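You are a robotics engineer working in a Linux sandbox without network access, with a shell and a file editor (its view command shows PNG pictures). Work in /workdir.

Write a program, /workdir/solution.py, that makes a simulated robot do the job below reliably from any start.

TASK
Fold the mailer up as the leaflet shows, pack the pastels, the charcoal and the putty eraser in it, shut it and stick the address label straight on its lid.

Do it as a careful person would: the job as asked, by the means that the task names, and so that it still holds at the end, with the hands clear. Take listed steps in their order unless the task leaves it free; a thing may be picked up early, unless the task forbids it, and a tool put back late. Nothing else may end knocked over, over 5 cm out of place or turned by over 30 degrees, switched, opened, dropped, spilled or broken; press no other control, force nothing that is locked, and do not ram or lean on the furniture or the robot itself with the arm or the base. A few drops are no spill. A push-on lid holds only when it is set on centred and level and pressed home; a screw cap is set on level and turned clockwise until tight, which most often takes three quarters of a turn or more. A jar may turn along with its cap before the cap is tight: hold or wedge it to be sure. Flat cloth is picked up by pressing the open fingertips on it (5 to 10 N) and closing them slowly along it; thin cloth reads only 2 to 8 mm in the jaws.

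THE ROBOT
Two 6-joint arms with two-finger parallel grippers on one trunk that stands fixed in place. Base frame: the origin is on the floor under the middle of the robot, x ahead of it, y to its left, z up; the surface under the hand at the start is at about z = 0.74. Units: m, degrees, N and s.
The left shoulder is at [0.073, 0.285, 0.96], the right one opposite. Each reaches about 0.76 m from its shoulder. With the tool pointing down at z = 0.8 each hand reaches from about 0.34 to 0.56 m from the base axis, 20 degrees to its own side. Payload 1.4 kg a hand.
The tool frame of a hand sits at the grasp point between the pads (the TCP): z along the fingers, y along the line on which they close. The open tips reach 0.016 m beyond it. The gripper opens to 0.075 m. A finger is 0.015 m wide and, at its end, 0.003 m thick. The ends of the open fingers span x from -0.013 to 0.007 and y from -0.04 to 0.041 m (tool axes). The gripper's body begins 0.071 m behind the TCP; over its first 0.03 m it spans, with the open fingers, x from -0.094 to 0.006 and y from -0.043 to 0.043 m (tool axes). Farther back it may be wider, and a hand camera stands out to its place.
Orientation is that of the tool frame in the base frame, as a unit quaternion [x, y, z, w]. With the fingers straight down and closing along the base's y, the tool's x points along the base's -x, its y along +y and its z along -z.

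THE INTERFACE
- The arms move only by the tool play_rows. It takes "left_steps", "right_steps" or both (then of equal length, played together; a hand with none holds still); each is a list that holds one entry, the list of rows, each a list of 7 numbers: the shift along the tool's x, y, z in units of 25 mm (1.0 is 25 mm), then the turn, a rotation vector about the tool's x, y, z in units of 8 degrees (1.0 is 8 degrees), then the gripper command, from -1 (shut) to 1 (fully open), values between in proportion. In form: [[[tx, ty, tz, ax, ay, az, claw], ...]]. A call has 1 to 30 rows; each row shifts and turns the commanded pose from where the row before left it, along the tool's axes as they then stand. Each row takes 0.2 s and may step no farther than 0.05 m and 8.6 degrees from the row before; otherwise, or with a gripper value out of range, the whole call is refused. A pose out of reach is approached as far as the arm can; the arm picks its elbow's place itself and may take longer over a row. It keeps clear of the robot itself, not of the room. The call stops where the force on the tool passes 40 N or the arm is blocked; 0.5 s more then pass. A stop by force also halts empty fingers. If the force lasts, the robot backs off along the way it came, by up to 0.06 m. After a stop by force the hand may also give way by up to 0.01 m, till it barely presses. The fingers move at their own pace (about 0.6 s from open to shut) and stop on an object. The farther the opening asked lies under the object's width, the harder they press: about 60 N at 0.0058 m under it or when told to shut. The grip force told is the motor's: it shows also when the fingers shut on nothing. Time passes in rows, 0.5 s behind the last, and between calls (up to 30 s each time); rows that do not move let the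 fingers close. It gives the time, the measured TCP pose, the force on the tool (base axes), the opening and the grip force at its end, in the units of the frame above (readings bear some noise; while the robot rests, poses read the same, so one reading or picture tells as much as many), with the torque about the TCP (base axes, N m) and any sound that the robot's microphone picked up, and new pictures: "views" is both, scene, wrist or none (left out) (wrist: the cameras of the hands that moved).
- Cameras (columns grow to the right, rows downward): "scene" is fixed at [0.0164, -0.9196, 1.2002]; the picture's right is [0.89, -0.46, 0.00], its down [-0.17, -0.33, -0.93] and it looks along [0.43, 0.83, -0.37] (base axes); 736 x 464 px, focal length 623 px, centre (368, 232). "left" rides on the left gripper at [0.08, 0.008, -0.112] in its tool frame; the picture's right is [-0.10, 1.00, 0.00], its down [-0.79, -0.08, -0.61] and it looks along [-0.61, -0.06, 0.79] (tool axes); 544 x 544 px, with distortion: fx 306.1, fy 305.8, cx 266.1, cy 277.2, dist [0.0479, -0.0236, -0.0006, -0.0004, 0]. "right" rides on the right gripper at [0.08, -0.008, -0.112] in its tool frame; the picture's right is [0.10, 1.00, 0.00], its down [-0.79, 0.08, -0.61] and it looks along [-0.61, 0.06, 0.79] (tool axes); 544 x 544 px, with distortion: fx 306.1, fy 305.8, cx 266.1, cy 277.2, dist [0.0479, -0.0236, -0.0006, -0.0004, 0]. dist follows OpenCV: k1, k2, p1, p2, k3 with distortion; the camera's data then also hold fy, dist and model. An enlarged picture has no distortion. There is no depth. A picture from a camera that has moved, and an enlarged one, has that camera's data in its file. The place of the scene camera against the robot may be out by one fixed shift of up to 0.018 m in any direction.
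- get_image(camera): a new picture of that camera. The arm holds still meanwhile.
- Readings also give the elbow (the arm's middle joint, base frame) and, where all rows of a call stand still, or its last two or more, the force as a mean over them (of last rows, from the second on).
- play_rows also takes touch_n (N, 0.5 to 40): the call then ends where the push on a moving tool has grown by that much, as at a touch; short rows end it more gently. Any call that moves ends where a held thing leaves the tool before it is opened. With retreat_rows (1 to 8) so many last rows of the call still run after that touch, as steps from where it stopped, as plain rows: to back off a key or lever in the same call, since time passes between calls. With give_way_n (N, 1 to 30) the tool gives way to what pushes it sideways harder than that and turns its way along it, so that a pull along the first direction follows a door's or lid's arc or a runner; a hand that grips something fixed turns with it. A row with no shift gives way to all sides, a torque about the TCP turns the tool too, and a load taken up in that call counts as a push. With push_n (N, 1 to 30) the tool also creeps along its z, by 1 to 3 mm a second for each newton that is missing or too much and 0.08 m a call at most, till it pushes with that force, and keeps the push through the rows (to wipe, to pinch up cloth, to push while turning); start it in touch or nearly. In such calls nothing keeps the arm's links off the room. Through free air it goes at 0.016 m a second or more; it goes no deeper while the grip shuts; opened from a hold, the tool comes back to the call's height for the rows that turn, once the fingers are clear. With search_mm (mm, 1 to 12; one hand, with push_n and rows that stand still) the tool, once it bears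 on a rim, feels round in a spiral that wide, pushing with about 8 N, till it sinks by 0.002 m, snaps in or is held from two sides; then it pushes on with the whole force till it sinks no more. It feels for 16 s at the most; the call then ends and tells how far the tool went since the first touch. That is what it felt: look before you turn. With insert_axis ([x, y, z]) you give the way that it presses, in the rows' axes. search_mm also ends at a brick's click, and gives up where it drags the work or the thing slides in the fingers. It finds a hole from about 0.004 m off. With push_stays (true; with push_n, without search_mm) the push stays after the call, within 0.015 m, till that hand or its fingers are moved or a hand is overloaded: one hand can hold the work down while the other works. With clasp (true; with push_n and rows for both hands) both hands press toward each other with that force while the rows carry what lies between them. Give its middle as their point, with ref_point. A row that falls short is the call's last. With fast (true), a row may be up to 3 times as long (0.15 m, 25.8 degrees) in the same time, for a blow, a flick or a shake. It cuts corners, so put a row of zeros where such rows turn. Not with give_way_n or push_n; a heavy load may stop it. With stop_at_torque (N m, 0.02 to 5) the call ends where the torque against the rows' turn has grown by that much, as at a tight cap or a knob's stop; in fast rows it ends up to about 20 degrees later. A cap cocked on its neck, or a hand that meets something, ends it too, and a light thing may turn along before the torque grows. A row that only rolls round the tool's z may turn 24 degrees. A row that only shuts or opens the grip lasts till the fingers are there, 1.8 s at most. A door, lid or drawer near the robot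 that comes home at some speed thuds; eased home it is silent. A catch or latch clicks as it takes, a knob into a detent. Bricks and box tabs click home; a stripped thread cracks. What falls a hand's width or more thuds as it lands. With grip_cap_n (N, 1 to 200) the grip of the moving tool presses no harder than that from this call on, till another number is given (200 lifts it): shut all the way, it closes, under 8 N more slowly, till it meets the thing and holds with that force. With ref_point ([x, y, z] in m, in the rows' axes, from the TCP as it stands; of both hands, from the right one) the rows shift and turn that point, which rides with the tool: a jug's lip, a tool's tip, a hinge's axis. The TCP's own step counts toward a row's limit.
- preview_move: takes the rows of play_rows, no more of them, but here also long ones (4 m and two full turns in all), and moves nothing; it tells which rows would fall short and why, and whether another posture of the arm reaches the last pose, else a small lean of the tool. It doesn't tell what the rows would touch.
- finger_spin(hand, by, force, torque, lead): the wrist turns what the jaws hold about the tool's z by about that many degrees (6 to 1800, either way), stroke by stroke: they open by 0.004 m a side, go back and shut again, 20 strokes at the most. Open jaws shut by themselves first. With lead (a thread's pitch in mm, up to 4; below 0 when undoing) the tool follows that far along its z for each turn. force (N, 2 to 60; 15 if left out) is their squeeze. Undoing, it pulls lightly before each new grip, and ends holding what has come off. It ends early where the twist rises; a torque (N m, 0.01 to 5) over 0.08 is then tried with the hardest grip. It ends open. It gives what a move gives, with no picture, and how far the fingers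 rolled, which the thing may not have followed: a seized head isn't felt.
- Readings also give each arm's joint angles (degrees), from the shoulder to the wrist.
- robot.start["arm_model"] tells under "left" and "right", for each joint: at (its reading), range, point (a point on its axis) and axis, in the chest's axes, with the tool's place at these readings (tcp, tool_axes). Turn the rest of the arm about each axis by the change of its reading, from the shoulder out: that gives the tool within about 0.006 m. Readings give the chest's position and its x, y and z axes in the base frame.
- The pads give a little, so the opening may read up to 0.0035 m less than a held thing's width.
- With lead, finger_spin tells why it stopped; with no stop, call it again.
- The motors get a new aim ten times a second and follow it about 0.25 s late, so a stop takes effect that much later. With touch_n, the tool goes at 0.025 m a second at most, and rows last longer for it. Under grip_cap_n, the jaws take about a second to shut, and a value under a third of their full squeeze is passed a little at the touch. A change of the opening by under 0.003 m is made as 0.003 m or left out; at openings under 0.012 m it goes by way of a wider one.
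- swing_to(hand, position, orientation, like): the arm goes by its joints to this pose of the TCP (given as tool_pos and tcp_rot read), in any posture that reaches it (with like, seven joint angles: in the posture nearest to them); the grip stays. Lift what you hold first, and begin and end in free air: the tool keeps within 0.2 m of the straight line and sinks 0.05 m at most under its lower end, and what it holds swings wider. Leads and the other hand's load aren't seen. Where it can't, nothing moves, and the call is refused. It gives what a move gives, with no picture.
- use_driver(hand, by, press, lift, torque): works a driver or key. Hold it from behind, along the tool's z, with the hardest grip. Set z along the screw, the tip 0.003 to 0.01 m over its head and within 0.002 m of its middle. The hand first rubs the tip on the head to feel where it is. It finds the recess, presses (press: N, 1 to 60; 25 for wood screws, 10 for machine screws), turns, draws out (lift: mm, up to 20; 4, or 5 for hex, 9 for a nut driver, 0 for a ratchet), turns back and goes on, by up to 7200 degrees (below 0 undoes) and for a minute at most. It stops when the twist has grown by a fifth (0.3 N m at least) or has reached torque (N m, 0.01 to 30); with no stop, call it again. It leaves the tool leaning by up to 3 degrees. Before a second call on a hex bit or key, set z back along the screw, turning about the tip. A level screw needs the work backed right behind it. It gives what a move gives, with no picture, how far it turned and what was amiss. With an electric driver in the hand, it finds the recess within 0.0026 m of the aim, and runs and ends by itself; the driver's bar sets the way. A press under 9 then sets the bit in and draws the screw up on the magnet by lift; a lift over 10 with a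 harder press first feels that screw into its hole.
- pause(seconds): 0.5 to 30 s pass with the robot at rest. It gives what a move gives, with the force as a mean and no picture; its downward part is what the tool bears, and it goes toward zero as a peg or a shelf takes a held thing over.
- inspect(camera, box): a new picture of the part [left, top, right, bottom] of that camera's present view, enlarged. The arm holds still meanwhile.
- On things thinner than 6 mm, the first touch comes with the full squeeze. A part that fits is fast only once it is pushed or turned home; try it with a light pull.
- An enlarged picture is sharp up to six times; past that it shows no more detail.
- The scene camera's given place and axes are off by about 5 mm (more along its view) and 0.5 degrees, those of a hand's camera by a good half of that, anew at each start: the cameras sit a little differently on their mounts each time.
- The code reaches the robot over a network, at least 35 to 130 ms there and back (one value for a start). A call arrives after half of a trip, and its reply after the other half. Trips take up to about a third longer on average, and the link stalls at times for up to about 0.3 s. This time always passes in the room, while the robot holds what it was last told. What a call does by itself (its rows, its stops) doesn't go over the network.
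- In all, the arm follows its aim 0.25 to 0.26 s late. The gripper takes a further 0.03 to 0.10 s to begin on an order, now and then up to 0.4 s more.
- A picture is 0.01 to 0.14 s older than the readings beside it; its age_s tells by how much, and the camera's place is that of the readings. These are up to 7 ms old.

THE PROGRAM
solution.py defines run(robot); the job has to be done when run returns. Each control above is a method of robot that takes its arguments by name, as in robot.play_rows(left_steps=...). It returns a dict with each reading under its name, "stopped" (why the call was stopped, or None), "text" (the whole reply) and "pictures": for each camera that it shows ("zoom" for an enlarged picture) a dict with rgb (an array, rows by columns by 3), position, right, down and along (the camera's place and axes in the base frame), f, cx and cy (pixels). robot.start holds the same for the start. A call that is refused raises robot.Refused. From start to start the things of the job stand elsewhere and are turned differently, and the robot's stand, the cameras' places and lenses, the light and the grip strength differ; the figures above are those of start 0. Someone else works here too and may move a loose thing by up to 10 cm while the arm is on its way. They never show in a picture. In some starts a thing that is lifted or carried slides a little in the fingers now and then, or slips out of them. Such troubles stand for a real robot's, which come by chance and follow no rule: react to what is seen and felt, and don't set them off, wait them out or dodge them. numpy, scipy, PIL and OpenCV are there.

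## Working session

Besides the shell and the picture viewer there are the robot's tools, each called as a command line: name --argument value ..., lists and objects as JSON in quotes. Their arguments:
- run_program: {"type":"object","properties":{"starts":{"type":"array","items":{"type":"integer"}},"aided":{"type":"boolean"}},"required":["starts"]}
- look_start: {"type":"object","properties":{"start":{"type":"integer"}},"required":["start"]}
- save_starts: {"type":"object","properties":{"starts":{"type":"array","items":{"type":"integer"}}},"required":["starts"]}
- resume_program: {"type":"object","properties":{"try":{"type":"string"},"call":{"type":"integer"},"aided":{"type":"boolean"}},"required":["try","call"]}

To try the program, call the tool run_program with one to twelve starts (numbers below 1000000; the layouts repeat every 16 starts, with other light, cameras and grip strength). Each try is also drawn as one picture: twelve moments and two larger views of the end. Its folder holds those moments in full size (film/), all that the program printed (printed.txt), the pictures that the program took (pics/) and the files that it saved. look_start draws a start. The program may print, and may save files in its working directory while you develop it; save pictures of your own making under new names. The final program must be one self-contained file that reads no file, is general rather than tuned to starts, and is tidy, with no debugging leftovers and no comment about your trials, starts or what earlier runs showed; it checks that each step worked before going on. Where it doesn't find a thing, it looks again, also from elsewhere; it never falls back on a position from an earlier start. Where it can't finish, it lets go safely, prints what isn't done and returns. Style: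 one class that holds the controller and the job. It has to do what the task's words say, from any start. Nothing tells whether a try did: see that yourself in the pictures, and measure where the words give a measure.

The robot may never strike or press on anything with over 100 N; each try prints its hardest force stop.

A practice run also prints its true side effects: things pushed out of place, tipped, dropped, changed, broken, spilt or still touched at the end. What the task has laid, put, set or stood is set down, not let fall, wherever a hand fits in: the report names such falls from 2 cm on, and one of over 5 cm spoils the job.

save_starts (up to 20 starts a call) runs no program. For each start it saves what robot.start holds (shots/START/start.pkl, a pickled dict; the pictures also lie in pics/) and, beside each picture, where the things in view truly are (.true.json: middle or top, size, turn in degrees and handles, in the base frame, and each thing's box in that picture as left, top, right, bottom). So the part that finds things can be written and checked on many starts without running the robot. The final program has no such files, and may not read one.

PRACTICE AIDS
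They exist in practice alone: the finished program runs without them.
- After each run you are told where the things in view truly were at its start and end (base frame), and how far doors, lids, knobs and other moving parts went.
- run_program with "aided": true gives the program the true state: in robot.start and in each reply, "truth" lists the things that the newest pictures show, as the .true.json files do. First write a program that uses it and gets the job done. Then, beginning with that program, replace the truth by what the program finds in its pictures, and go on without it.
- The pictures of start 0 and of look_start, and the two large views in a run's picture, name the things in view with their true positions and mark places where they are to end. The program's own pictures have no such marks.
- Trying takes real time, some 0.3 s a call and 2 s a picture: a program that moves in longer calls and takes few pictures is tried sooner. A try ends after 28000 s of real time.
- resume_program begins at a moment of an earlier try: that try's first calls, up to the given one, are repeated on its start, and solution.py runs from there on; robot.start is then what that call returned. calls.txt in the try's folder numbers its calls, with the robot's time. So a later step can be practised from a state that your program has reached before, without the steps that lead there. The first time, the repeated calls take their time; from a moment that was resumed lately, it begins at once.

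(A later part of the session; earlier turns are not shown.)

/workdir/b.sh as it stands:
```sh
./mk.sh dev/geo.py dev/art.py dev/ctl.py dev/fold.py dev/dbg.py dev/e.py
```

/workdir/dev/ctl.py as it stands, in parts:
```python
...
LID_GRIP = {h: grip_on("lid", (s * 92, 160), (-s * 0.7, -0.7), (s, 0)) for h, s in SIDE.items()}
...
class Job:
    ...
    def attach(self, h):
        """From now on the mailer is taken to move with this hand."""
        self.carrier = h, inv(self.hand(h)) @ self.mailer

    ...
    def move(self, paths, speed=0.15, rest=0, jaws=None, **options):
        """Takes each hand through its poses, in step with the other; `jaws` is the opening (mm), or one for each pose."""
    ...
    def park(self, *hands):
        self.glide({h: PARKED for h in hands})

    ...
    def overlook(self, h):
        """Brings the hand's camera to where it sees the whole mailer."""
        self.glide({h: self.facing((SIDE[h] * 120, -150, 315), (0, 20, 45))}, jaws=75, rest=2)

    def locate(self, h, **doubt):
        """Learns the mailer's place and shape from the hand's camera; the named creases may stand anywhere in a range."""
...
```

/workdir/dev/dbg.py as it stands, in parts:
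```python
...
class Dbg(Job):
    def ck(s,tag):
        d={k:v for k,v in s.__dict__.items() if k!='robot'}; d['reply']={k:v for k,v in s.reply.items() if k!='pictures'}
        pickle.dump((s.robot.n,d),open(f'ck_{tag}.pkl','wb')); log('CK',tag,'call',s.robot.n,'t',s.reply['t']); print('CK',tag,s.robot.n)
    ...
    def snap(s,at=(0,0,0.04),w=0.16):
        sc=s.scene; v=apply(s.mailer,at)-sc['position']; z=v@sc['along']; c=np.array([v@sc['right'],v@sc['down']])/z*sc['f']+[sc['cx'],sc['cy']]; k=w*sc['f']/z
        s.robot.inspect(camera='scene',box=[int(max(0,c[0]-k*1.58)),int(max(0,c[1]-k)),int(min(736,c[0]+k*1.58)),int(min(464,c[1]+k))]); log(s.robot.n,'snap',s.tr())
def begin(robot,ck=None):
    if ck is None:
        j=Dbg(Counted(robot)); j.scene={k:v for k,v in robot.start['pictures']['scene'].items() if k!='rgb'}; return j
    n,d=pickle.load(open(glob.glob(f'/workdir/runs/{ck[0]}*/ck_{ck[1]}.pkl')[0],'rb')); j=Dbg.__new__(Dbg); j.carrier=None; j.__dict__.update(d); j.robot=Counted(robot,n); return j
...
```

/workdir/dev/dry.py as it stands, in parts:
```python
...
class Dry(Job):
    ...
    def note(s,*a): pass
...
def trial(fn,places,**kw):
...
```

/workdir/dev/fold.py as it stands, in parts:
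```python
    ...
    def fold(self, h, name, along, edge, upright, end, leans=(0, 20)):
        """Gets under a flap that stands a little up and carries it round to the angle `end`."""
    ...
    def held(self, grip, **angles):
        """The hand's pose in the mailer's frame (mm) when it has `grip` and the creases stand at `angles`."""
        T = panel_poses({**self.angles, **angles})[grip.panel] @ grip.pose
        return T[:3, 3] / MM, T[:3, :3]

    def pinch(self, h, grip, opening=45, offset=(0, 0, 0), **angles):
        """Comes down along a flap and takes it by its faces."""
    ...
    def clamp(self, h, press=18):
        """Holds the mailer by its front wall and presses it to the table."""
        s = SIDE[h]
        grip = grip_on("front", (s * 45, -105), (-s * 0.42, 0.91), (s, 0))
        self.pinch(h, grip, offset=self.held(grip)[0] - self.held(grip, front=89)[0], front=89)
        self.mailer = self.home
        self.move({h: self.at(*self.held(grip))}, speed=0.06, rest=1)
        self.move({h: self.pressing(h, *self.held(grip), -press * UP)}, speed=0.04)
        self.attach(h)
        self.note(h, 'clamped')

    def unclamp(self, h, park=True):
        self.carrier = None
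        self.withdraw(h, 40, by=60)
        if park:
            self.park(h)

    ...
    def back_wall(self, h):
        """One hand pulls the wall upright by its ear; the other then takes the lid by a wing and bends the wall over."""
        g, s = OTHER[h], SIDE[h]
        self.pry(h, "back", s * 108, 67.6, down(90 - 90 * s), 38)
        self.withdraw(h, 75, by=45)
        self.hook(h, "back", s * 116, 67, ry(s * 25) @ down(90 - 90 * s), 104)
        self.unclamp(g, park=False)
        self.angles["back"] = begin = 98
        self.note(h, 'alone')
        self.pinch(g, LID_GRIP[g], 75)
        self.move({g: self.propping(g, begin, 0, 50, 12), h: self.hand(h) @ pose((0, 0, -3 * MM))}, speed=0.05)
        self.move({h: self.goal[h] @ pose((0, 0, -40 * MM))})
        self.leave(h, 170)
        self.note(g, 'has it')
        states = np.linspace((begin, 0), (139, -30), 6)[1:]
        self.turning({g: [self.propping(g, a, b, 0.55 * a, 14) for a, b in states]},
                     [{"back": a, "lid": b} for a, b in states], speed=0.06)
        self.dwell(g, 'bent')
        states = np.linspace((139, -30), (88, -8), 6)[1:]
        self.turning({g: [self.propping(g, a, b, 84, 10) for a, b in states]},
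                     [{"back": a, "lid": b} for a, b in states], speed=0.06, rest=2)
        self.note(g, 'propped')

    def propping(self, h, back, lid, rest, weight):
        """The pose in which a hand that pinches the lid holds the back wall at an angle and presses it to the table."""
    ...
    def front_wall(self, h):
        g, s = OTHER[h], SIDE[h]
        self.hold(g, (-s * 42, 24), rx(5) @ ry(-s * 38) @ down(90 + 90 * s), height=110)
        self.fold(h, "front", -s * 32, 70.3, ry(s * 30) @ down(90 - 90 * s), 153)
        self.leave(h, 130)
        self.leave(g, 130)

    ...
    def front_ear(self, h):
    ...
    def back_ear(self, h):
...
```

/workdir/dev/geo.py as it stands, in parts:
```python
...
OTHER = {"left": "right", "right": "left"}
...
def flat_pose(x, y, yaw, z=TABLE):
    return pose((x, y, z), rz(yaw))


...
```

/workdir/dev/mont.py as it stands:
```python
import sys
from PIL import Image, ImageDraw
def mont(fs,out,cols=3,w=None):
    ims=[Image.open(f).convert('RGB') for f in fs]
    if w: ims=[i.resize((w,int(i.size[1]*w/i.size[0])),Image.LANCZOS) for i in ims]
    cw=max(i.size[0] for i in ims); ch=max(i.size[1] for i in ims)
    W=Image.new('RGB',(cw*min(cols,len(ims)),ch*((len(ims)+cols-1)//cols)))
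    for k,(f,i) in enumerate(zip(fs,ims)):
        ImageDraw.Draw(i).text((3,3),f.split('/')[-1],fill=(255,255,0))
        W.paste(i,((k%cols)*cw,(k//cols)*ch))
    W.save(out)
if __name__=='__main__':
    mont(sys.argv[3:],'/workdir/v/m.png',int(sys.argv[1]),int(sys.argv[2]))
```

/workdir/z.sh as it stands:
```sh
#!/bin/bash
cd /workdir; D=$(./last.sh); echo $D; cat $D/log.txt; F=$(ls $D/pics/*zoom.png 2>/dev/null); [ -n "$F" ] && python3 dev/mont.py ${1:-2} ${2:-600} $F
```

```bash
cd /workdir && cat dev/art.py dev/dbg.py dev/e.py dev/t1.py dev/dry.py; cat mk.sh last.sh; ls runs | tail -15
```

```text
# ---------------------------------------------------------------- the folded mailer in a picture

def build_rim():
    """Points on every panel's outline: their panel, place, outward direction, and whether the edge is a cut one."""
    rows = []
    for i, (name, panel) in enumerate(PANELS.items()):
        for shape in [panel.shape] + (SLOTS if name == "base" else []):
            p, n = outline(shape, 4 * MM)
            joined = np.any([inside(other.shape, p + 0.4 * MM * n) for other in PANELS.values() if other is not panel], 0)
            rows.append(np.c_[np.full(len(p), i), p, n, ~joined])
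    rows = np.vstack(rows)
    zero = np.zeros(len(rows))
    return SimpleNamespace(panel=rows[:, 0].astype(int), points=np.c_[rows[:, 1:3], zero + CARD / 2],
                           outward=np.c_[rows[:, 3:5], zero], cut=rows[:, 5] > 0)


RIM = build_rim()


def rim_edges(T, angles):
    """The outline of each panel's face that is turned to the camera; T is the mailer's pose in the camera's frame."""
    poses = T @ np.array(list(panel_poses(angles).values()))
    R, t = poses[RIM.panel, :3, :3], poses[RIM.panel, :3, 3]
    points, outward = np.einsum("nij,nj->ni", R, RIM.points) + t, np.einsum("nij,nj->ni", R, RIM.outward)
    face = -R[:, :, 2] * np.sign((R[:, :, 2] * points).sum(1))[:, None]
    tangents = np.cross(face, outward)
    round_edge = unit(np.cross(tangents, points))
    round_edge *= np.sign((round_edge * outward).sum(1))[:, None]
    return points + CARD / 2 * np.where(RIM.cut[:, None], face, round_edge), tangents, outward, face, poses


def card_depth(poses, view, pixels):
    """How far along the view each pixel's ray meets a panel other than its own."""
    rays = np.c_[(pixels - view.K[:2, 2]) / view.K[[0, 1], [0, 1]], np.ones(len(pixels))]
    depth = np.full(len(pixels), np.inf)
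    for i, (panel, P) in enumerate(zip(PANELS.values(), poses)):
        eye, way = inv(P)[:3, 3], rays @ P[:3, :3]
        t = (CARD / 2 - eye[2]) / (way[:, 2] + 1e-12)
        spots = eye[:2] + t[:, None] * way[:, :2]
        near = np.flatnonzero((t > 0) & (t < depth) & (RIM.panel != i)
                              & (spots > panel.shape.min(0)).all(1) & (spots < panel.shape.max(0)).all(1))
        near = near[inside(panel.shape, spots[near])]
        depth[near] = t[near]
    return depth


def shown_rim(view, T, angles):
    """The rim's pixels and normals, and where on it the card's colour should be seen to end."""
    points, tangents, outward, face, poses = rim_edges(T, angles)
    pixels, normals = edge_pixels(view, np.eye(4), (points, tangents, outward))
    within, beyond = (card_depth(poses, view, pixels + d * normals) for d in (-2, 4))
    cut_width = ((project(view, points - CARD * face) - pixels) * normals).sum(1) * RIM.cut
    broad = ((pixels - project(view, points - 25 * MM * outward)) * normals).sum(1) > 4
    clear = np.minimum(within, beyond) > points[:, 2] - CARD
    framed = (sample(view.valid, pixels - 3 * normals) > 0.99) & (sample(view.valid, pixels + 3 * normals) > 0.99)
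    return pixels, normals, clear & broad & framed & (points[:, 2] > 0.03) & (np.isinf(beyond) | (cut_width > 1.3))


def agreement(view, T, angles, edges=True):
    """How well the picture shows the mailer in this place and shape."""
    stencil = np.zeros(view.votes.shape, "u1")
    for panel, P in zip(PANELS.values(), panel_poses(angles).values()):
        corners = apply(T @ P, np.c_[panel.shape, np.full(len(panel.shape), CARD / 2)])
        corners[:, 2] = np.maximum(corners[:, 2], 0.02)
        cv2.fillPoly(stencil, [np.round(project(view, corners) * 8 - 4).astype("i4")], 1, shift=4)
    score = 4 * view.votes[stencil > 0].sum()
    if edges:
        pixels, normals, shown = shown_rim(view, T, angles)
        teal = [sample(view.teal, pixels[shown] + d * normals[shown]) for d in (-4, 0, 1.5, 3)]
        score += 40 * (np.clip((teal[0] - np.min(teal[1:], 0)) / 0.2, 0, 1) * (teal[0] > 0.2) - 0.4).sum()
    return score


def fit_mailer(view, mailer, angles, doubt, loose):
    """The mailer's place and crease angles, and for each panel how many points of its rim fit and should show.

    `doubt` gives the range to search for each crease that may stand anywhere; the `loose` ones are about known."""
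    view.votes = cv2.resize((np.clip((view.teal - 0.22) * 12, -1, 1) * view.valid).astype("f4"), None, fx=0.5, fy=0.5,
                            interpolation=cv2.INTER_AREA)
    names = list(doubt) + [name for name in loose if name not in doubt]
    camera = inv(view.T)

    def state(x):
        return (twist(x[3:9]) @ camera @ mailer @ flat_pose(*x[:3], 0), {**angles, **dict(zip(names, x[9:]))})

    x = np.r_[np.zeros(9), [angles.get(name, 0.0) for name in names]]
    for step in (32, 16, 8, 4, 2):
        for i, name in enumerate(doubt, 9) if step in (32, 4) else ():
            trials = [np.r_[x[:i], angle, x[i + 1:]] for angle in np.arange(*doubt[name], 3.0)]
            x = max([x] + trials, key=lambda x: agreement(view, *state(x), edges=step < 8))
        sizes = np.r_[MM, MM, 0.3, np.zeros(6), np.full(len(doubt), 0.5), np.zeros(len(names) - len(doubt))]
        moves = [sign * step * d for d in np.diag(sizes)[sizes > 0] for sign in (1, -1)]
        best = agreement(view, *state(x), edges=False)
        for _ in range(6 if step > 2 else 0):
            scores = [agreement(view, *state(x + d), edges=False) for d in moves]
            if max(scores) < best + 60 * step:
                break
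            x, best = x + moves[int(np.argmax(scores))], max(scores)
    prior = x.copy()
    spread = np.r_[0.01, 0.01, 4, [MM] * 3, [0.005] * 3, np.full(len(names), 4.0)]
    for reach in (10, 7, 5, 3, 2, 2):
        pixels, normals, shown = shown_rim(view, *state(x))
        offset, strength = find_steps(view.chroma, pixels, normals, reach, -1)
        goal = pixels + (offset[:, None] + 0.3) * normals
        card = sample(view.teal, goal - 3 * normals)
        use = shown & (strength > 4) & (card > 0.2) & (sample(view.teal, goal + 1.5 * normals) < 0.75 * card)
        if use.sum() < 25:
            return None
        x, H, r = solve(lambda x: ((project(view, rim_edges(*state(x))[0][use]) - goal[use]) * normals[use]).sum(1),
                        x, prior, spread, max(reach * 0.4, 0.8), rounds=2)
    good = np.bincount(RIM.panel[use][np.abs(r) < 1.3], minlength=len(PANELS))
    return SimpleNamespace(mailer=mailer @ flat_pose(*x[:3], 0), angles=state(x)[1], T=state(x)[0],
                           sigma=np.sqrt(np.diag(np.linalg.inv(H))), share=good.sum() / shown.sum(),
                           good=dict(zip(PANELS, good)),
                           shown=dict(zip(PANELS, np.bincount(RIM.panel[shown], minlength=len(PANELS)))))

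import pickle, os, time, traceback, glob
np.set_printoptions(precision=3, suppress=True, linewidth=200)
LOG=open('log.txt','w')
def log(*a): print(*a,file=LOG,flush=True)
SHORT={'front wall':'front','back wall':'back','lid':'lid','tuck flap':'tuck'}
for _s,_t in(('left','L'),('right','R')):
    for _a,_b in(('front ear','fear'),('back ear','bear'),('outer wall','outer'),('wall top','top'),('inner wall','inner'),('lid wing','wing')): SHORT[f'{_s} {_a}']=_b+_t
def fm(v,n=1): return ','.join(f'{x:.{n}f}' for x in v)
SNAP={}
class Counted:
    def __init__(s,robot,n=0): s.r=robot; s.n=n; s.start=robot.start; s.Refused=robot.Refused; s.truth=robot.start.get('truth',[])
    def __getattr__(s,k):
        def f(**kw):
            s.n+=1
            r=getattr(s.r,k)(**kw)
            if 'truth' in r: s.truth=r['truth']
            if k!='preview_move':
                ex=[l for l in r['text'].split('\n') if not l.startswith(('left_','right_','chest','t:','left joints','right joints','taken')) and 'times; it has' not in l and 'stops so far' not in l and l.strip()]
                if ex or r['stopped']: log('   #',s.n,k,r['stopped'] or '',' | '.join(ex)[:260])
            return r
        return f
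class Dbg(Job):
    def ck(s,tag):
        d={k:v for k,v in s.__dict__.items() if k!='robot'}; d['reply']={k:v for k,v in s.reply.items() if k!='pictures'}
        pickle.dump((s.robot.n,d),open(f'ck_{tag}.pkl','wb')); log('CK',tag,'call',s.robot.n,'t',s.reply['t']); print('CK',tag,s.robot.n)
    def note(s,h,tag,local=(0,0,TIP)):
        s.show(h,tag,local)
        if tag in SNAP: s.snap(*SNAP.pop(tag))
    def seen(s,view,fit,doubt):
        tr=s.ang(); m=s.tm()
        d=dict(view.__dict__); d.pop('votes',0)
        pickle.dump(dict(view={k:(v.astype('f2') if k in('colour','chroma','teal','grey') else v) for k,v in d.items()},mailer=s.mailer,angles=dict(s.angles),doubt=doubt,true=tr,tm=m),open(f'view_{s.robot.n:03d}.pkl','wb'))
        if not fit: log(s.robot.n,'SEE',view.hand[0],'no fit'); return
        mv=inv(s.mailer)@fit.mailer; e=inv(s.tpose())@fit.mailer if m else np.eye(4)
        log(s.robot.n,'SEE',view.hand[0],'%.2f/%d'%(fit.share,sum(fit.shown.values())),'mv',fm([*mv[:2,3]*1000,yaw_of(mv)]),'err',fm([*e[:2,3]*1000,yaw_of(e)],0),' '.join(f"{k}={v:.0f}"+(f"({tr[k]:.0f})" if k in tr and abs(tr[k]-v)>2 else '') for k,v in fit.angles.items() if k in doubt or (k in tr and abs(tr[k]-v)>3)))
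    def tpose(s):
        m=s.tm(); return flat_pose(m['centre'][0],m['centre'][1],m['yaw'])
    def follow(s):
        "truth-aided update of mailer pose and angles"
        s.take(s.robot.play_rows(left_steps=[[[0,0,0,0,0,0,s.claw['left']]]],views='scene'))
        T=s.tpose()
        if 'off' not in s.__dict__: s.off=s.mailer@inv(T)
        s.mailer=s.off@T; s.angles.update(s.ang())
    def ang(s):
        return {SHORT[t['name'][7:]]:t['now'] for t in s.robot.truth if 'moves' in t and t['name'][7:] in SHORT}
    def tm(s):
        for t in s.robot.truth:
            if t['name']=='mailer': return t
    def mm(s,m):
        if not m: return ''
        t=f"M({m['centre'][0]},{m['centre'][1]},{m['centre'][2]},{m['yaw']},t{m['tilt']}) "
        if t==s.__dict__.get('_m'): return ''
        s._m=t; return t
    def tr(s):
        m=s.tm(); old=s.__dict__.setdefault('_a',{}); new={k:v for k,v in sorted(s.ang().items()) if abs(v-old.get(k,0))>0.7}; old.update(new)
        return s.mm(m)+' '.join(f'{k}={v:.0f}' for k,v in new.items())
    def show(s,h,tag='',local=(0,0,TIP)):
        T=s.hand(h); M=inv(s.mailer); p=apply(M@T,local)*1000; g=apply(M@s.goal[h],local)*1000
        log(s.robot.n,tag,h[0],'p',fm(p),'d',fm(g-p,0),'F',fm(M[:3,:3]@s.force(h),0),'g%.0f'%(s.gap(h)*1000),s.tr())
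    def snap(s,at=(0,0,0.04),w=0.16):
        sc=s.scene; v=apply(s.mailer,at)-sc['position']; z=v@sc['along']; c=np.array([v@sc['right'],v@sc['down']])/z*sc['f']+[sc['cx'],sc['cy']]; k=w*sc['f']/z
        s.robot.inspect(camera='scene',box=[int(max(0,c[0]-k*1.58)),int(max(0,c[1]-k)),int(min(736,c[0]+k*1.58)),int(min(464,c[1]+k))]); log(s.robot.n,'snap',s.tr())
def begin(robot,ck=None):
    if ck is None:
        j=Dbg(Counted(robot)); j.scene={k:v for k,v in robot.start['pictures']['scene'].items() if k!='rgb'}; return j
    n,d=pickle.load(open(glob.glob(f'/workdir/runs/{ck[0]}*/ck_{ck[1]}.pkl')[0],'rb')); j=Dbg.__new__(Dbg); j.carrier=None; j.__dict__.update(d); j.robot=Counted(robot,n); return j
def run(robot):
    try: exp(robot)
    except Exception as e: log("EXC",repr(e)[:200],[f"{f.name}:{f.lineno}" for f in traceback.extract_tb(e.__traceback__)][1:])
def ori(az,tx=0,ty=0):
    "mailer-frame orientation: camera side toward azimuth az, then top leaned by tx toward +x, ty toward +y"
    z=-unit([np.tan(np.radians(tx)),np.tan(np.radians(ty)),1]); ax=np.cross((0,0,-1),z); n=np.linalg.norm(ax)
    R=aim((0,0,-1),(np.cos(np.radians(az)),np.sin(np.radians(az)),0))
    return (turn(ax/n,np.degrees(np.arcsin(n))) if n>1e-9 else np.eye(3))@R
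def wz(j,h,local=POINT,w=50):
    c=apply(inv(j.mount[h]),local); u,v=c[:2]/c[2]*306+(266,277)
    j.robot.inspect(camera=h,box=[int(max(0,u-w)),int(max(0,v-w)),int(min(544,u+w)),int(min(544,v+w))])
def cheat(j):
    m=j.tm(); j.mailer=flat_pose(m['centre'][0],m['centre'][1],m['yaw'])
def cs(t): return np.cos(np.radians(t)),np.sin(np.radians(t))
def refind(j,h):
    v=j.look(h); T,H,share=fit_blank(v,j.mailer); T=v.T@T; j.mailer=flat_pose(T[0,3],T[1,3],yaw_of(T)); log('refind %.2f'%share,fm(T[:3,3]*1000),'%.1f'%yaw_of(T),j.tr())
def exp(robot):
    j=begin(robot,('038_start13','walls')); j.robot.truth=robot.start['truth']; j.home=flat_pose(0.367,0.04,-90)
    j.clamp('right'); j.ears('left'); j.unclamp('right')
    j.overlook('left'); j.locate('left'); j.clamp('left'); j.ears('right'); j.ck('ears')
    for k in ('roll 3','roll 5','squeezed'): SNAP[k]=((0.08,0.0,0.06),0.14)
    j.side_wall('right'); j.ck('sideR')
    j.snap((0.05,0.0,0.06),0.14)
exec(open('/workdir/dev/dry.py').read())
SK={'fold':('front',),'pry':('front','bear','inner'),'clamp':('front',),'pinch':('wing','lid','tuck'),'side_wall':('inner','outer'),'lidgrip':('wing',)}
W={'front':86,'back':82,'lid':-30}; EA={k+t:92 for k in('fear','bear') for t in 'LR'}
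NEAR=lambda h:[(0.37,0.0),(0.37,0.13)] if h=='left' else [(0.37,-0.04)]
ALL=lambda h:[(0.375,-0.05),(0.375,0.13)]
FE={'front':88,'fearL':100,'fearR':100}
def lidgrip(j,h): j.pinch(h,LID_GRIP[h],75); j.move({h:j.propping(h,88,-8,84,10)}); j.angles.update(back=88,lid=-8)
for name,st,fn,pl in(('lift_front',{},lambda j,h:j.lift_front(h),NEAR),('front',{'front':18},lambda j,h:j.front_wall(h),NEAR),
  ('fear',{'front':92,'fearL':-20,'fearR':-20},lambda j,h:(j.clamp(OTHER[h]),j.front_ear(h)),ALL),
  ('back',FE,lambda j,h:(j.clamp(OTHER[h]),j.back_wall(h)),NEAR),
  ('bear',{**FE,'back':85,'bearL':-5,'bearR':-5},lambda j,h:(lidgrip(j,OTHER[h]),j.back_ear(h)),ALL),
  ('side',{**FE,'back':85,'bearL':90,'bearR':90},lambda j,h:(lidgrip(j,OTHER[h]),j.side_wall(h)),ALL)):
  if len(sys.argv)>1 and name not in sys.argv: continue
  for h in HANDS:
    print('==',name,h)
    def f(j): j.angles.update(st); fn(j,h)
    j=trial(f,pl(h),skip=SK,lim=dict(margin=5,hands=15,body=20,card=-2))
if 'draw' in sys.argv:
    R=[r for r in j.rec if r[0].startswith('side_wall')]; R=R[-40::4]
    ims=[draw([(inv(M)@T['right'],g['right'],(200,60,60))],a,size=240,views=((0,0),),centre=(0.12,0,0.1),span=0.32) for _,T,g,q,mg,M,a in R]
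    save(np.vstack([np.hstack(ims[:5]),np.hstack(ims[5:10])]))
"offline dry run: reach + clearances. usage: from dry import *"
exec(open('/workdir/dev/sim.py').read())
import sys
def log(*a): pass
exec(''.join(open('/workdir/dev/'+f).read() for f in ('ctl.py','fold.py')))
class Dry(Job):
    def __init__(s,x0,y0,yaw=-90):
        s.real={h:np.eye(4) for h in HANDS}; Job.__init__(s,SimpleNamespace(start=_s)); s.home=s.mailer=flat_pose(x0,y0,yaw); s.gaps={h:0.075 for h in HANDS}; s.real={}; s.rec=[]; s.loaded={}
        for h in HANDS: s.aimed[h]=PARKED.copy(); s.goal[h]=s.real[h]=s.posed(h,PARKED)
        s.reply=dict(s.reply,stopped=None,text='')
    def note(s,*a): pass
    def dwell(s,*a): pass
    def locate(s,*a,**k): return True
    def settle(s,*a,**k): pass
    def turning(s,paths,states,**o):
        for i,st in enumerate(states):
            s.angles.update(st); s.fine=False; s.move({h:p[i] for h,p in paths.items()},**{k:(v[i] if isinstance(v,list) else v) for k,v in o.items()}); s.fine=True
    def hand(s,h): return s.real[h]
    def gap(s,h): return s.gaps[h]
    def pressing(s,h,point,R,force,local=POINT,moment=(0,0,0)):
        T=Job.pressing(s,h,point,R,force,local,moment); s.loaded[id(T)]=(T,s.at(point,R,local)); return T
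    def move(s,paths,speed=0.15,rest=0,jaws=None,**o):
        paths={h:[p] if isinstance(p,np.ndarray) else list(p) for h,p in paths.items()}; n=max(map(len,paths.values()))
        f=sys._getframe(1); names=[]
        while f and f.f_code.co_name not in('<module>','trial'): names.append(f'{f.f_code.co_name}:{f.f_lineno}' if not names or names[-1].startswith(('glide','hover','turning')) else f.f_code.co_name); f=f.f_back
        tag='<'.join(k for k in names if not k.startswith(('glide','hover','turning','<')) and k!='f')
        for i in range(n):
            A=dict(s.real); G=dict(s.goal); B={}
            for h,p in paths.items():
                T=p[min(i,len(p)-1)]; B[h]=s.loaded[id(T)][1] if id(T) in s.loaded else s.real[h] if T is s.goal[h] else T; s.goal[h]=T
                if jaws is not None: s.gaps[h]=(max(jaws,3) if o.get('grip_cap_n',200)==200 else jaws+13)*MM
            m=max(1,int(max(max(np.linalg.norm(untwist(inv(A[h])@B[h])[:3])/0.03,np.linalg.norm(untwist(inv(A[h])@B[h])[3:])/0.2) for h in B)+0.5))
            m=m if getattr(s,'fine',True) else 1
            for k in range(1,m+1):
                mg={}
                for h in B:
                    s.real[h]=blend(A[h],B[h],k/m); s.aimed[h],mg[h]=inverse(s.chain[h],s.errors[h],blend(G[h],s.goal[h],k/m),s.aimed[h])
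                s.rec.append((tag,dict(s.real),dict(s.gaps),dict(s.aimed),mg,s.mailer,dict(s.angles)))
        return True
def report(j,lim=dict(margin=6,hands=20,body=25,card=3),skip={}):
    worst={}
    def put(k,tag,v,extra=''):
        if v<lim[k] and ((k,tag) not in worst or v<worst[k,tag][0]): worst[k,tag]=(v,extra)
    for tag,T,g,q,mg,M,ang in j.rec:
        held={}
        for h in mg:
            put('margin',tag,mg[h],h[0]+str(np.round(q[h]).astype(int))); put('body',tag,1000*platform(T[h],g[h]),h[0])
            for n,d in to_panels(inv(M)@T[h],g[h],ang,q=q[h],h=h,M=M,skip=[n for n,P in panel_poses(ang).items() if P[2,2]>0.99 or any(k in tag and n.startswith(v) for k,v in skip.items())]).items():
                if n!='table' and not (d<0 and g[h]<0.004 and h in held.get(n[:5],())): put('card',tag,1000*d,h[0]+' '+n)
        if np.linalg.norm(T['left'][:3,3]-T['right'][:3,3])<0.33: put('hands',tag,1000*between(T['left'],g['left'],T['right'],g['right'],q['left'],q['right']))
    for (k,tag),(v,e) in worst.items(): print(f'   {k} {v:.0f} {tag} {e}')
def trial(fn,places,**kw):
    for p in places:
        j=Dry(*p); print(p)
        try: fn(j)
        except Unfinished as e:
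            import traceback; print('   FAIL',e,[f'{f.name}:{f.lineno}' for f in traceback.extract_tb(e.__traceback__)[2:-2]])
        report(j,**kw)
    return j
#!/bin/bash
cd /workdir; cat "$@" > solution.py; python3 -m py_compile solution.py && echo built
#!/bin/bash
ls -d /workdir/runs/* | tail -1
026_start13
027_start13
028_start13
029_start13
030_start13
031_start13
032_start13
033_start13
034_start13
035_start13
036_start13
037_start13
038_start13
039_start13
040_start13
```

View /workdir/start0/pics/000_scene.png

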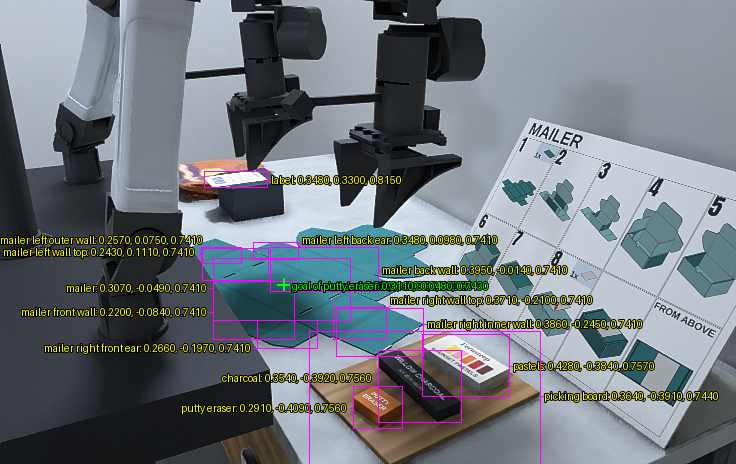

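```bash
cd /workdir && python3 - <<'E'
s=open('dev/fold.py').read()
s=s.replace("""        self.attach(h)
        self.note(h, 'clamped')""","""        self.attach(h)
        self.pin = self.held(grip)[0]
        self.note(h, 'clamped')""")
open('dev/fold.py','w').write(s)
E
time python3 dev/t1.py back bear side; cat dev/sim.py | head -90
```

```text
== back left
(0.37, 0.0)
   card -3 withdraw:363<back_wall l fearL
   card -2 hook:351<back_wall l bearL
   card -28 back_wall:485 r wingR
   card -28 back_wall:490 r wingR
   card -28 back_wall:494 r wingR
(0.37, 0.13)
   card -3 withdraw:363<back_wall l fearL
   card -2 hook:351<back_wall l bearL
   card -28 back_wall:485 r wingR
   card -28 back_wall:490 r wingR
   card -28 back_wall:494 r wingR
== back right
(0.37, -0.04)
   card -3 withdraw:363<back_wall r fearR
   card -2 hook:351<back_wall r bearR
   card -28 back_wall:485 l wingL
   card -28 back_wall:490 l wingL
   card -28 back_wall:494 l wingL
== bear left
(0.375, -0.05)
   card -13 push_round:430<back_ear l wingL
   card -9 push_round:439<back_ear l wingL
(0.375, 0.13)
   card -13 push_round:430<back_ear l wingL
   card -9 push_round:439<back_ear l wingL
== bear right
(0.375, -0.05)
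   card -13 push_round:430<back_ear r wingR
   card -9 push_round:439<back_ear r wingR
(0.375, 0.13)
   FAIL the left hand can't reach [0.45  0.304 0.924]: [ -13.   38.   70.   88.   47. -107.] ['<lambda>:11', 'lidgrip:7', 'pinch:405']
== side left
(0.375, -0.05)
   card -12 side_wall:584 l fearL
(0.375, 0.13)
   card -12 side_wall:584 l fearL
== side right
(0.375, -0.05)
   card -12 side_wall:584 r fearR
(0.375, 0.13)
   FAIL the left hand can't reach [0.45  0.304 0.924]: [ -13.   38.   70.   88.   47. -107.] ['<lambda>:12', 'lidgrip:7', 'pinch:405']
"offline tools: clearance + drawing"
exec(open('/workdir/dev/geo.py').read()+open('/workdir/dev/art.py').read())
import pickle,glob,json
from scipy.spatial import ConvexHull,cKDTree
np.set_printoptions(precision=3,suppress=True,linewidth=200)
_s=pickle.load(open('/workdir/shots/13/start.pkl','rb'))
CH={h:make_chain(_s['arm_model'][h],np.array(_s['chest position'])) for h in HANDS}
Q0={h:np.array(_s[h+'_joint angles'])[JOINTS] for h in HANDS}
ERR=ERROR_MEAN
def rx(a): return turn((1,0,0),a)
def ry(a): return turn((0,1,0),a)
def ori(az,tx=0,ty=0):
    z=-unit([np.tan(np.radians(tx)),np.tan(np.radians(ty)),1]); ax=np.cross((0,0,-1),z); n=np.linalg.norm(ax)
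    R=aim((0,0,-1),(np.cos(np.radians(az)),np.sin(np.radians(az)),0))
    return (turn(ax/n,np.degrees(np.arcsin(n))) if n>1e-9 else np.eye(3))@R
def surf(h,step=0.004):
    H=ConvexHull(h); out=[]
    for t in H.simplices:
        a,b,c=h[t]; n=int(max(np.linalg.norm(a-b),np.linalg.norm(a-c),np.linalg.norm(b-c))/step)+1
        u,v=np.meshgrid(np.arange(n+1)/n,np.arange(n+1)/n); k=u+v<=1+1e-9
        out.append(a+u[k][:,None]*(b-a)+v[k][:,None]*(c-a))
    p=np.vstack(out); _,i=np.unique(np.round(p/step*1.5),axis=0,return_index=True); return p[i]
def box(x,y,z): return np.array([(a,b,c) for a in x for b in y for c in z])*MM
def cyl(c,r,z): return np.array([(c+r*np.cos(a),r*np.sin(a),k) for a in np.arange(12)*np.pi/6 for k in z])*MM
FING=[np.array(h)*MM for h in([(7,0,16),(7,2,16),(-7.5,0,16),(-7.5,2,16),(7,6,-13),(-27,0,-13),(-20,5,-13),(7,0,-13)],
  [(7,6,-13),(7,0,-13),(-27,0,-13),(-20,5,-13),(7,16,-42),(7,0,-42),(-52,0,-42),(-48,12,-42)],
  [(7,16,-42),(7,0,-42),(-52,0,-42),(-48,12,-42),(7,26,-62),(7,27,-78),(7,0,-78),(-92,0,-62),(-92,0,-72),(-92,22,-72)])]
BODY=[box((-82,-5),(-43,43),(-71,-92)),cyl(-44,30,(-90,-195)),box((-20,80),(-7,7),(-121,-135)),box((72,104),(-20,20),(-107,-139))]
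def hulls(gap): return [(h+(0,gap/2,0))*(1,s,1) for h in FING for s in(1,-1)]+BODY
_F=np.vstack([surf(h) for h in FING]); _B=np.vstack([surf(h,0.006) for h in BODY])
def cloud(gap): return np.vstack([(_F+(0,gap/2,0))*(1,s,1) for s in(1,-1)]+[_B])
def ik(h,T,q=None):
    if q is not None:
        r=inverse(CH[h],ERR,T,q)
        if r[1]>0: return r
    return any_inverse(CH[h],ERR,T)
def spheres(h,T,q):
    Tn,P,A=forward(CH[h],q); P=apply(T@inv(Tn),P); w=apply(T,(-0.044,0,-0.166))
    S=[(P[3]+u*(w-P[3]),0.047) for u in(0,0.5,1)]+[(P[2]+u*(P[3]-P[2]),0.038) for u in np.linspace(0,1,10)]
    return np.array([s[0] for s in S]),np.array([s[1] for s in S])
def between(TL,gL,TR,gR,qL=None,qR=None):
    a,b=apply(TL,cloud(gL)[::2]),apply(TR,cloud(gR)[::2]); ta,tb=cKDTree(a),cKDTree(b); d=ta.query(b,distance_upper_bound=0.04)[0].min()
    if qL is not None:
        (ca,ra),(cb,rb)=spheres('left',TL,qL),spheres('right',TR,qR)
        d=min(d,(tb.query(ca)[0]-ra).min(),(ta.query(cb)[0]-rb).min(),(np.linalg.norm(ca[:,None]-cb,axis=2)-ra[:,None]-rb).min())
    return d
def to_panels(T,gap,angles,skip=(),q=None,h=None,M=None):
    "T in mailer frame; least distance to each panel (mid-plane distance minus half card)"
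    pts=apply(T,cloud(gap)); rad=np.zeros(len(pts))
    if q is not None:
        c,r=spheres(h,M@T,q); pts=np.vstack([pts,apply(inv(M),c)]); rad=np.r_[rad,r]
    out={'table':(pts[:,2]-rad).min()}
    for n,P in panel_poses(angles).items():
        if n in skip: continue
        l=apply(inv(P),pts); dz=np.abs(l[:,2]-CARD/2); k=dz-rad<0.04
        if not k.any(): continue
        sh=PANELS[n].shape; xy=l[k,:2]; a,b=sh,np.roll(sh,-1,0); e=b-a
        t=np.clip(((xy[:,None]-a)*e).sum(2)/((e*e).sum(1)+1e-12),0,1); d=np.linalg.norm(xy[:,None]-a-t[...,None]*e,axis=2).min(1)
        ins=inside(sh,xy); d0=d.copy(); d[ins]=0; out[n]=(np.hypot(d,dz[k])-rad[k]).min()-CARD/2
        if out[n]<0 and ins.any():
            z=l[k,2][ins]-CARD/2; cut=ins&(dz[k]<0.003)
            if cut.any(): out[n]=min(out[n],-min(min(z.max(),-z.min())+CARD/2,d0[cut].max()))
    return out
def platform(T,gap):
    p=apply(T,cloud(gap)); return np.hypot(np.maximum(p[:,0]-0.15,0),np.maximum(p[:,2]-0.825,0)).min()
def draw(items,angles,size=420,views=((0,90),(0,0),(90,0)),centre=(0,0.02,0.08),span=0.5):
    "items: (T in mailer frame,gap,colour). views: (azimuth, elevation) orthographic"
    ims=[]
    for az,el in views:
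        R=rx(el-90)@rz(-az); im=np.full((size,size,3),255,'u1'); polys=[]
        f=lambda p:((apply(pose(R=R),np.asarray(p)-centre)[:,:2]*(1,-1)/span+0.5)*size).astype('i4')
        dep=lambda p:(R@np.mean(p,0))[2]
        for n,P in panel_poses(angles).items():
            p=apply(P,np.c_[PANELS[n].shape,np.full(len(PANELS[n].shape),CARD/2)]); polys.append((dep(p),f(p),(0,170,170)))
        for T,gap,col in items:
            for hh in hulls(gap): p=apply(T,hh); polys.append((dep(p),cv2.convexHull(f(p))[:,0],col))
        for _,p,col in sorted(polys,key=lambda a:a[0]):
            o=im.copy(); cv2.fillPoly(o,[p],col); im=cv2.addWeighted(o,0.45,im,0.55,0); cv2.polylines(im,[p],True,tuple(c//2 for c in col),1,cv2.LINE_AA)
        ims.append(im)
    return np.hstack(ims)
def save(im,name='/workdir/v/m.png'): cv2.imwrite(name,im[...,::-1])
POSES=np.load('/workdir/dev/poses.npy')
real	0m12.507s
user	0m12.408s
sys	0m0.265s
```

```bash
cd /workdir
cat > dev/t2.py <<'E'
exec(open('/workdir/dev/dry.py').read())
SK={'pry':('front','bear','inner'),'clamp':('front',),'pinch':('wing','lid','tuck'),'side_wall':('inner','outer'),'lidgrip':('wing',)}
FE={'front':88,'fearL':100,'fearR':100}
def lidgrip(j,h,lid): j.pinch(h,LID_GRIP[h],75); j.move({h:j.propping(h,88,lid,84,10)}); j.angles.update(back=88,lid=lid)
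for lid in (-8,-16,-24):
  print('== lid',lid)
  for h,pl in (('left',[(0.37,0.0),(0.37,0.13)]),('right',[(0.37,-0.05)])):
    def f(j): j.angles.update({**FE,'back':85,'bearL':-5,'bearR':-5}); lidgrip(j,OTHER[h],lid); j.back_ear(h)
    trial(f,pl,skip=SK,lim=dict(margin=5,hands=15,body=20,card=2))
E
python3 dev/t2.py; sed -n 425,440p <(cat dev/ctl.py dev/fold.py) | head -5
```

```text
== lid -8
(0.37, 0.0)
   card -1 lidgrip:4 r lid
   card -13 push_round:430<back_ear l wingL
   card -9 push_round:439<back_ear l wingL
(0.37, 0.13)
   card -1 lidgrip:4 r lid
   card -13 push_round:430<back_ear l wingL
   card -9 push_round:439<back_ear l wingL
(0.37, -0.05)
   card -1 lidgrip:4 l lid
   card -13 push_round:430<back_ear r wingR
   card -9 push_round:439<back_ear r wingR
== lid -16
(0.37, 0.0)
   card -1 lidgrip:4 r lid
   card -6 push_round:430<back_ear l wingL
   card -2 push_round:439<back_ear l wingL
(0.37, 0.13)
   card -1 lidgrip:4 r lid
   card -6 push_round:430<back_ear l wingL
   card -2 push_round:439<back_ear l wingL
(0.37, -0.05)
   card -1 lidgrip:4 l lid
   card -6 push_round:430<back_ear r wingR
   card -2 push_round:439<back_ear r wingR
== lid -24
(0.37, 0.0)
   card -1 lidgrip:4 r lid
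   card -1 push_round:430<back_ear l bearL
   card -1 push_round:439<back_ear l bearL
(0.37, 0.13)
   card -1 lidgrip:4 r lid
   card -1 push_round:430<back_ear l bearL
   card -1 push_round:439<back_ear l bearL
(0.37, -0.05)
   card -1 lidgrip:4 l lid
   card -1 push_round:430<back_ear r bearR
   card -1 push_round:439<back_ear r bearR
        self.note(h, 'behind')
        angles, path = np.linspace(rest, end, int((end - rest) / 10) + 2), []
        for angle in angles:
            point, normal = self.against(name, angle, spot, turned(angle))
            path.append(self.pressing(h, point, turned(angle), normal * crease_moment(name, angle, rest) / radius))
```

```bash
cd /workdir && sed -i 's/np.linspace((139, -30), (88, -8), 6)/np.linspace((139, -30), (88, -24), 6)/' dev/fold.py && cat > dev/e.py <<'E'
def exp(robot):
    j=begin(robot,('033_start13','front')); j.robot.truth=robot.start['truth']; j.home=flat_pose(0.367,0.04,-90)
    h,g='left','right'
    j.front_wall(h); j.ck('front')
    j.overlook(g); j.locate(g,front=(40,130),fearL=(-50,30),fearR=(-50,30)); j.park(g)
    j.clamp(h); j.front_ear(g); j.unclamp(h)
    j.overlook(g); j.locate(g,front=(40,130)); j.clamp(g); j.front_ear(h); j.ck('fears')
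    j.back_wall(h); j.ck('back')
    j.back_ear(h); j.ck('bear')
    j.snap((0.0,0.0,0.06),0.2)
E
./b.sh
```

```text
built
```

resume_program --try "033_start13" --call 60 --aided true

```text
start 13: the program ran to its end; ended at 442 s after 111 calls; force stops 0; side effects: kit mailer right dust is still touched; picture: runs/041_start13/film.png
truly, at the start (base frame, m): mailer middle [0.376, 0.023, 0.741], turned -99.0 degrees; pastels middle [0.502, -0.299, 0.757], turned -73.0 degrees; mailer inside top [0.38, 0.023, 0.743], turned -99.0 degrees; charcoal middle [0.429, -0.317, 0.756], turned -79.0 degrees; putty eraser middle [0.369, -0.342, 0.756], turned -68.0 degrees; label middle [0.398, 0.38, 0.815], turned -90.0 degrees; mailer front wall middle [0.283, 0.038, 0.741], turned to 0.0 degrees (shut 90.0, open 0.0); mailer right inner wall middle [0.343, -0.185, 0.741], turned to 0.0 degrees (shut 90.0, open 0.0); mailer right wall top middle [0.349, -0.147, 0.741], turned to 0.0 degrees (shut 90.0, open 0.0); mailer left front ear middle [0.303, 0.158, 0.741], turned to -0.0 degrees (shut 90.0, open 0.0); mailer right outer wall middle [0.355, -0.109, 0.741], turned to -0.0 degrees (shut 90.0, open 0.0); mailer right front ear middle [0.265, -0.082, 0.741], turned to -0.0 degrees (shut 90.0, open 0.0); picking board middle [0.439, -0.315, 0.744], turned -76.0 degrees; mailer left outer wall middle [0.397, 0.156, 0.741], turned to -0.0 degrees (shut 90.0, open 0.0); mailer right back ear middle [0.449, -0.111, 0.741], turned to 0.0 degrees (shut 90.0, open 0.0); mailer left wall top middle [0.403, 0.194, 0.741], turned to 0.0 degrees (shut 90.0, open 0.0)
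truly, at the end (base frame, m): mailer middle [0.357, 0.046, 0.742], turned -92.0 degrees; pastels middle [0.502, -0.299, 0.757], turned -73.0 degrees; mailer inside top [0.361, 0.046, 0.743], turned -92.0 degrees; charcoal middle [0.429, -0.317, 0.756], turned -79.0 degrees; putty eraser middle [0.369, -0.342, 0.756], turned -68.0 degrees; label middle [0.398, 0.38, 0.815], turned -90.0 degrees; mailer right lid wing middle [0.441, -0.07, 0.862], turned to -0.7 degrees (shut 90.0, open 0.0); mailer right back ear middle [0.416, -0.076, 0.776], turned to -9.8 degrees (shut 90.0, open 0.0); mailer lid middle [0.445, 0.044, 0.862], turned to -30.1 degrees (shut 90.0, open 0.0); mailer back wall middle [0.416, 0.045, 0.777], turned to 89.9 degrees (shut 90.0, open 0.0); mailer right outer wall middle [0.353, -0.088, 0.742], turned to 0.1 degrees (shut 90.0, open 0.0); mailer right front ear middle [0.32, -0.044, 0.776], turned to 98.4 degrees (shut 90.0, open 0.0); mailer right wall top middle [0.351, -0.126, 0.742], turned to 0.1 degrees (shut 90.0, open 0.0); mailer tuck flap middle [0.49, 0.042, 0.939], turned to -1.1 degrees (shut 90.0, open 0.0); mailer right inner wall middle [0.35, -0.165, 0.742], turned to -0.0 degrees (shut 90.0, open 0.0); mailer front wall middle [0.297, 0.048, 0.777], turned to 88.7 degrees (shut 90.0, open 0.0)
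truly, parts that move: mailer front wall turns from 90 (shut) to 0 (open) degrees: 0 at the start, 0 to 150.6 on the way, 88.7 at the end; mailer right inner wall turns from 90 (shut) to 0 (open) degrees: 0 at the start, 0 to 0 on the way, -0 at the end; mailer right wall top turns from 90 (shut) to 0 (open) degrees: 0 at the start, 0 to 0.1 on the way, 0.1 at the end; mailer left front ear turns from 90 (shut) to 0 (open) degrees: -0 at the start, -42.6 to 171.7 on the way, 103 at the end; mailer right outer wall turns from 90 (shut) to 0 (open) degrees: -0 at the start, -0 to 0.2 on the way, 0.1 at the end; mailer right front ear turns from 90 (shut) to 0 (open) degrees: -0 at the start, -42.6 to 164.2 on the way, 98.4 at the end; mailer left outer wall turns from 90 (shut) to 0 (open) degrees: -0 at the start, -0.1 to 1.1 on the way, -0 at the end; mailer right back ear turns from 90 (shut) to 0 (open) degrees: 0 at the start, -22 to 0 on the way, -9.8 at the end
CK front 73
CK fears 115
CK back 149
CK bear 170
```

```bash
cd /workdir && ./z.sh 1 700
```

```text
/workdir/runs/041_start13
63 hold r p 49.9,20.6,-3.0 d 30,-21,-23 F 4,-1,26 g0 M(0.364,0.04,0.741,-93.0,t0) front=18
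65 SEE l 0.92/129 mv 1.7,-0.7,0.2 err 2,2,-0 front=18
67 folded l p -29.0,-6.8,34.5 d -9,-7,-11 F -4,-11,22 g0 M(0.365,0.04,0.741,-93.0,t0) fearL=-25 fearR=-25 front=148
68 folded l p -28.6,-5.2,32.7 d -10,-9,-9 F -1,-3,9 g0 fearL=-43 fearR=-43 front=151
69 let go l p -27.2,-62.6,99.6 d -5,-3,-3 F 2,3,-1 g0 fearL=-22 fearR=-22 front=90
CK front call 73 t 185.5
75 SEE r 0.96/468 mv -0.3,4.3,0.1 err 2,6,-0 fearL=-22 front=90 fearR=0(-22)
78 astride l p -46.6,-61.2,48.3 d 2,2,-1 F -1,-0,1 g45 M(0.365,0.04,0.742,-93.0,t0) 
79 pinched l p -46.9,-60.7,47.9 d 2,1,-0 F 0,-0,1 g3 
81 clamped l p -48.3,-57.3,45.5 d -13,-10,-8 F -2,1,19 g3 M(0.367,0.041,0.742,-90.0,t0) front=88
83 SEE r 0.81/374 mv 0.2,2.1,-0.6 err 1,2,-0 fearR=0(-22)
85 behind r p 138.8,-97.5,27.7 d -4,12,-1 F 10,-4,17 g0 fearR=-24
86 miss -11 r p 61.9,-41.8,31.9 d -3,-9,2 F 2,-1,1 g0 fearR=164
86 bent r p 61.9,-41.8,31.9 d -3,-9,2 F 2,-1,1 g0 
87 bent r p 61.7,-42.3,32.0 d -3,-9,2 F 2,-1,0 g0 
89 let go r p 142.9,-21.9,69.1 d 1,-6,0 F -1,-1,-2 g0 fearR=99
92 SEE r 0.86/337 mv -0.2,0.1,0.0 err 1,3,-0 fearR=100
98 SEE r 0.96/463 mv 1.8,3.6,-0.3 err 3,6,-1 front=87
100 astride r p 47.8,-62.1,48.9 d -3,1,-1 F 1,0,2 g45 
101 pinched r p 46.7,-61.0,48.0 d -2,1,-1 F 4,-3,2 g3 M(0.368,0.041,0.742,-90.0,t0) front=89
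103 clamped r p 48.9,-59.0,44.7 d 18,-13,-11 F 4,-0,26 g3 M(0.366,0.043,0.742,-90.0,t0) 
105 SEE l 0.82/356 mv -2.2,2.4,-0.6 err 1,3,-1 fearL=-0(-22)
107 behind l p -134.6,-90.7,28.7 d -0,5,-2 F -1,-1,4 g0 fearL=-16
108 miss -14 l p -61.8,-44.7,31.7 d 4,-7,2 F -1,1,-1 g0 fearL=171
108 bent l p -61.8,-44.7,31.7 d 4,-7,2 F -1,1,-1 g0 
109 bent l p -61.7,-45.2,31.8 d 4,-6,2 F -2,0,-0 g0 
111 let go l p -144.0,-24.7,65.4 d 0,-3,4 F 0,-0,-3 g0 fearL=103
114 SEE l 0.90/346 mv -0.5,-0.3,0.1 err 0,3,-1 fearL=105
CK fears call 115 t 304.9
118 SEE l 0.90/131 mv 0.0,2.2,0.2 err 0,6,-0 
122 over l p -108.4,131.0,6.7 d 2,0,-2 F -3,-5,1 g73 
123 down l p -107.0,128.8,-4.0 d 12,1,-18 F -2,-5,25 g73 
124 pinned l p -108.1,60.0,-1.6 d 10,-30,-12 F 0,4,24 g61 M(0.366,0.043,0.741,-90.0,t0) 
125 pried l p -109.6,57.8,-0.8 d 3,-38,-25 F -1,-1,25 g60 back=38 bearL=-4
125 held l p -109.4,83.0,16.5 d 2,-36,-29 F -1,-1,25 g60 
126 held l p -109.4,83.3,16.7 d 2,-36,-30 F -1,-1,25 g60 
131 SEE l 0.79/259 mv 2.1,-1.5,-0.1 err 2,4,-1 back=11
136 behind l p -117.0,128.4,6.5 d 1,2,-3 F 1,-1,2 g0 M(0.366,0.044,0.741,-89.0,t0) back=12 bearL=-1 lid=-2
137 hooked l p -118.0,49.9,58.2 d -14,-48,-58 F -3,-0,17 g0 M(0.365,0.044,0.741,-89.0,t0) back=100 bearL=7
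139 alone l p -118.7,50.8,59.4 d -13,-49,-59 F -2,1,17 g0 M(0.365,0.044,0.743,-89.0,t1) outerL=1
141 astride r p 93.6,42.9,102.1 d -2,2,-1 F 2,-4,2 g75 M(0.371,0.041,0.743,-86.0,t1) lid=-1 wingR=-1
142 pinched r p 92.8,46.8,103.2 d -1,-2,-2 F 1,-0,2 g2 M(0.366,0.043,0.743,-88.0,t1) bearL=8 wingR=2
146 has it r p 93.6,31.8,96.0 d 16,-27,-19 F 2,1,16 g2 M(0.363,0.047,0.742,-90.0,t0) back=105 lid=-10 tuck=-1 wingR=-0
147 bent r p 95.2,-17.2,68.7 d 21,-29,-24 F 5,-3,21 g2 M(0.357,0.045,0.742,-90.0,t0) back=140 bearR=-5 lid=-33
148 bent r p 94.6,-18.9,67.2 d 21,-27,-23 F 1,1,12 g2 M(0.357,0.045,0.741,-90.0,t0) back=146 bearR=-22 lid=-40
149 propped r p 94.1,67.1,96.5 d 11,-2,-12 F -1,-4,7 g2 M(0.357,0.047,0.742,-90.0,t0) back=85 bearR=-10 lid=-23
CK back call 149 t 388.3
151 SEE l 0.89/332 mv -3.8,-9.3,-1.0 err 1,4,-1 bearL=-9 back=85 lid=-23
154 SEE l 0.89/361 mv -0.7,-0.4,-0.2 err 1,3,-0 bearL=-9 back=92 lid=-32
157 SEE l 0.89/359 mv -0.1,-0.6,0.2 err 1,3,-1 bearL=-9 back=88 lid=-28
159 behind l p -135.6,83.3,20.5 d 4,6,-3 F 0,-3,2 g0 M(0.356,0.045,0.742,-91.0,t0) back=87 bearL=-34 lid=-27 outerL=0 wingL=-1
160 miss -13 l p -60.9,43.3,30.6 d 3,7,1 F -2,-4,3 g0 M(0.356,0.046,0.742,-91.0,t0) back=86 bearL=-13 lid=-25 wingL=-7
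160 bent l p -60.9,43.3,30.6 d 3,7,1 F -2,-4,3 g0 
161 bent l p -60.6,44.6,30.6 d 3,6,1 F -1,-4,2 g0 M(0.357,0.046,0.742,-92.0,t0) wingL=-6
163 let go l p -147.5,13.5,54.7 d 2,-5,-0 F 1,1,-1 g0 wingL=-1
166 SEE l 0.91/378 mv 0.6,0.1,-1.2 err 0,3,-0 bearL=-13 back=86 lid=-25
169 SEE l 0.90/363 mv -0.3,-0.0,-0.0 err -0,3,-0 bearL=-13 back=90 lid=-30
CK bear call 170 t 442.1
171 snap back=90 lid=-30
```

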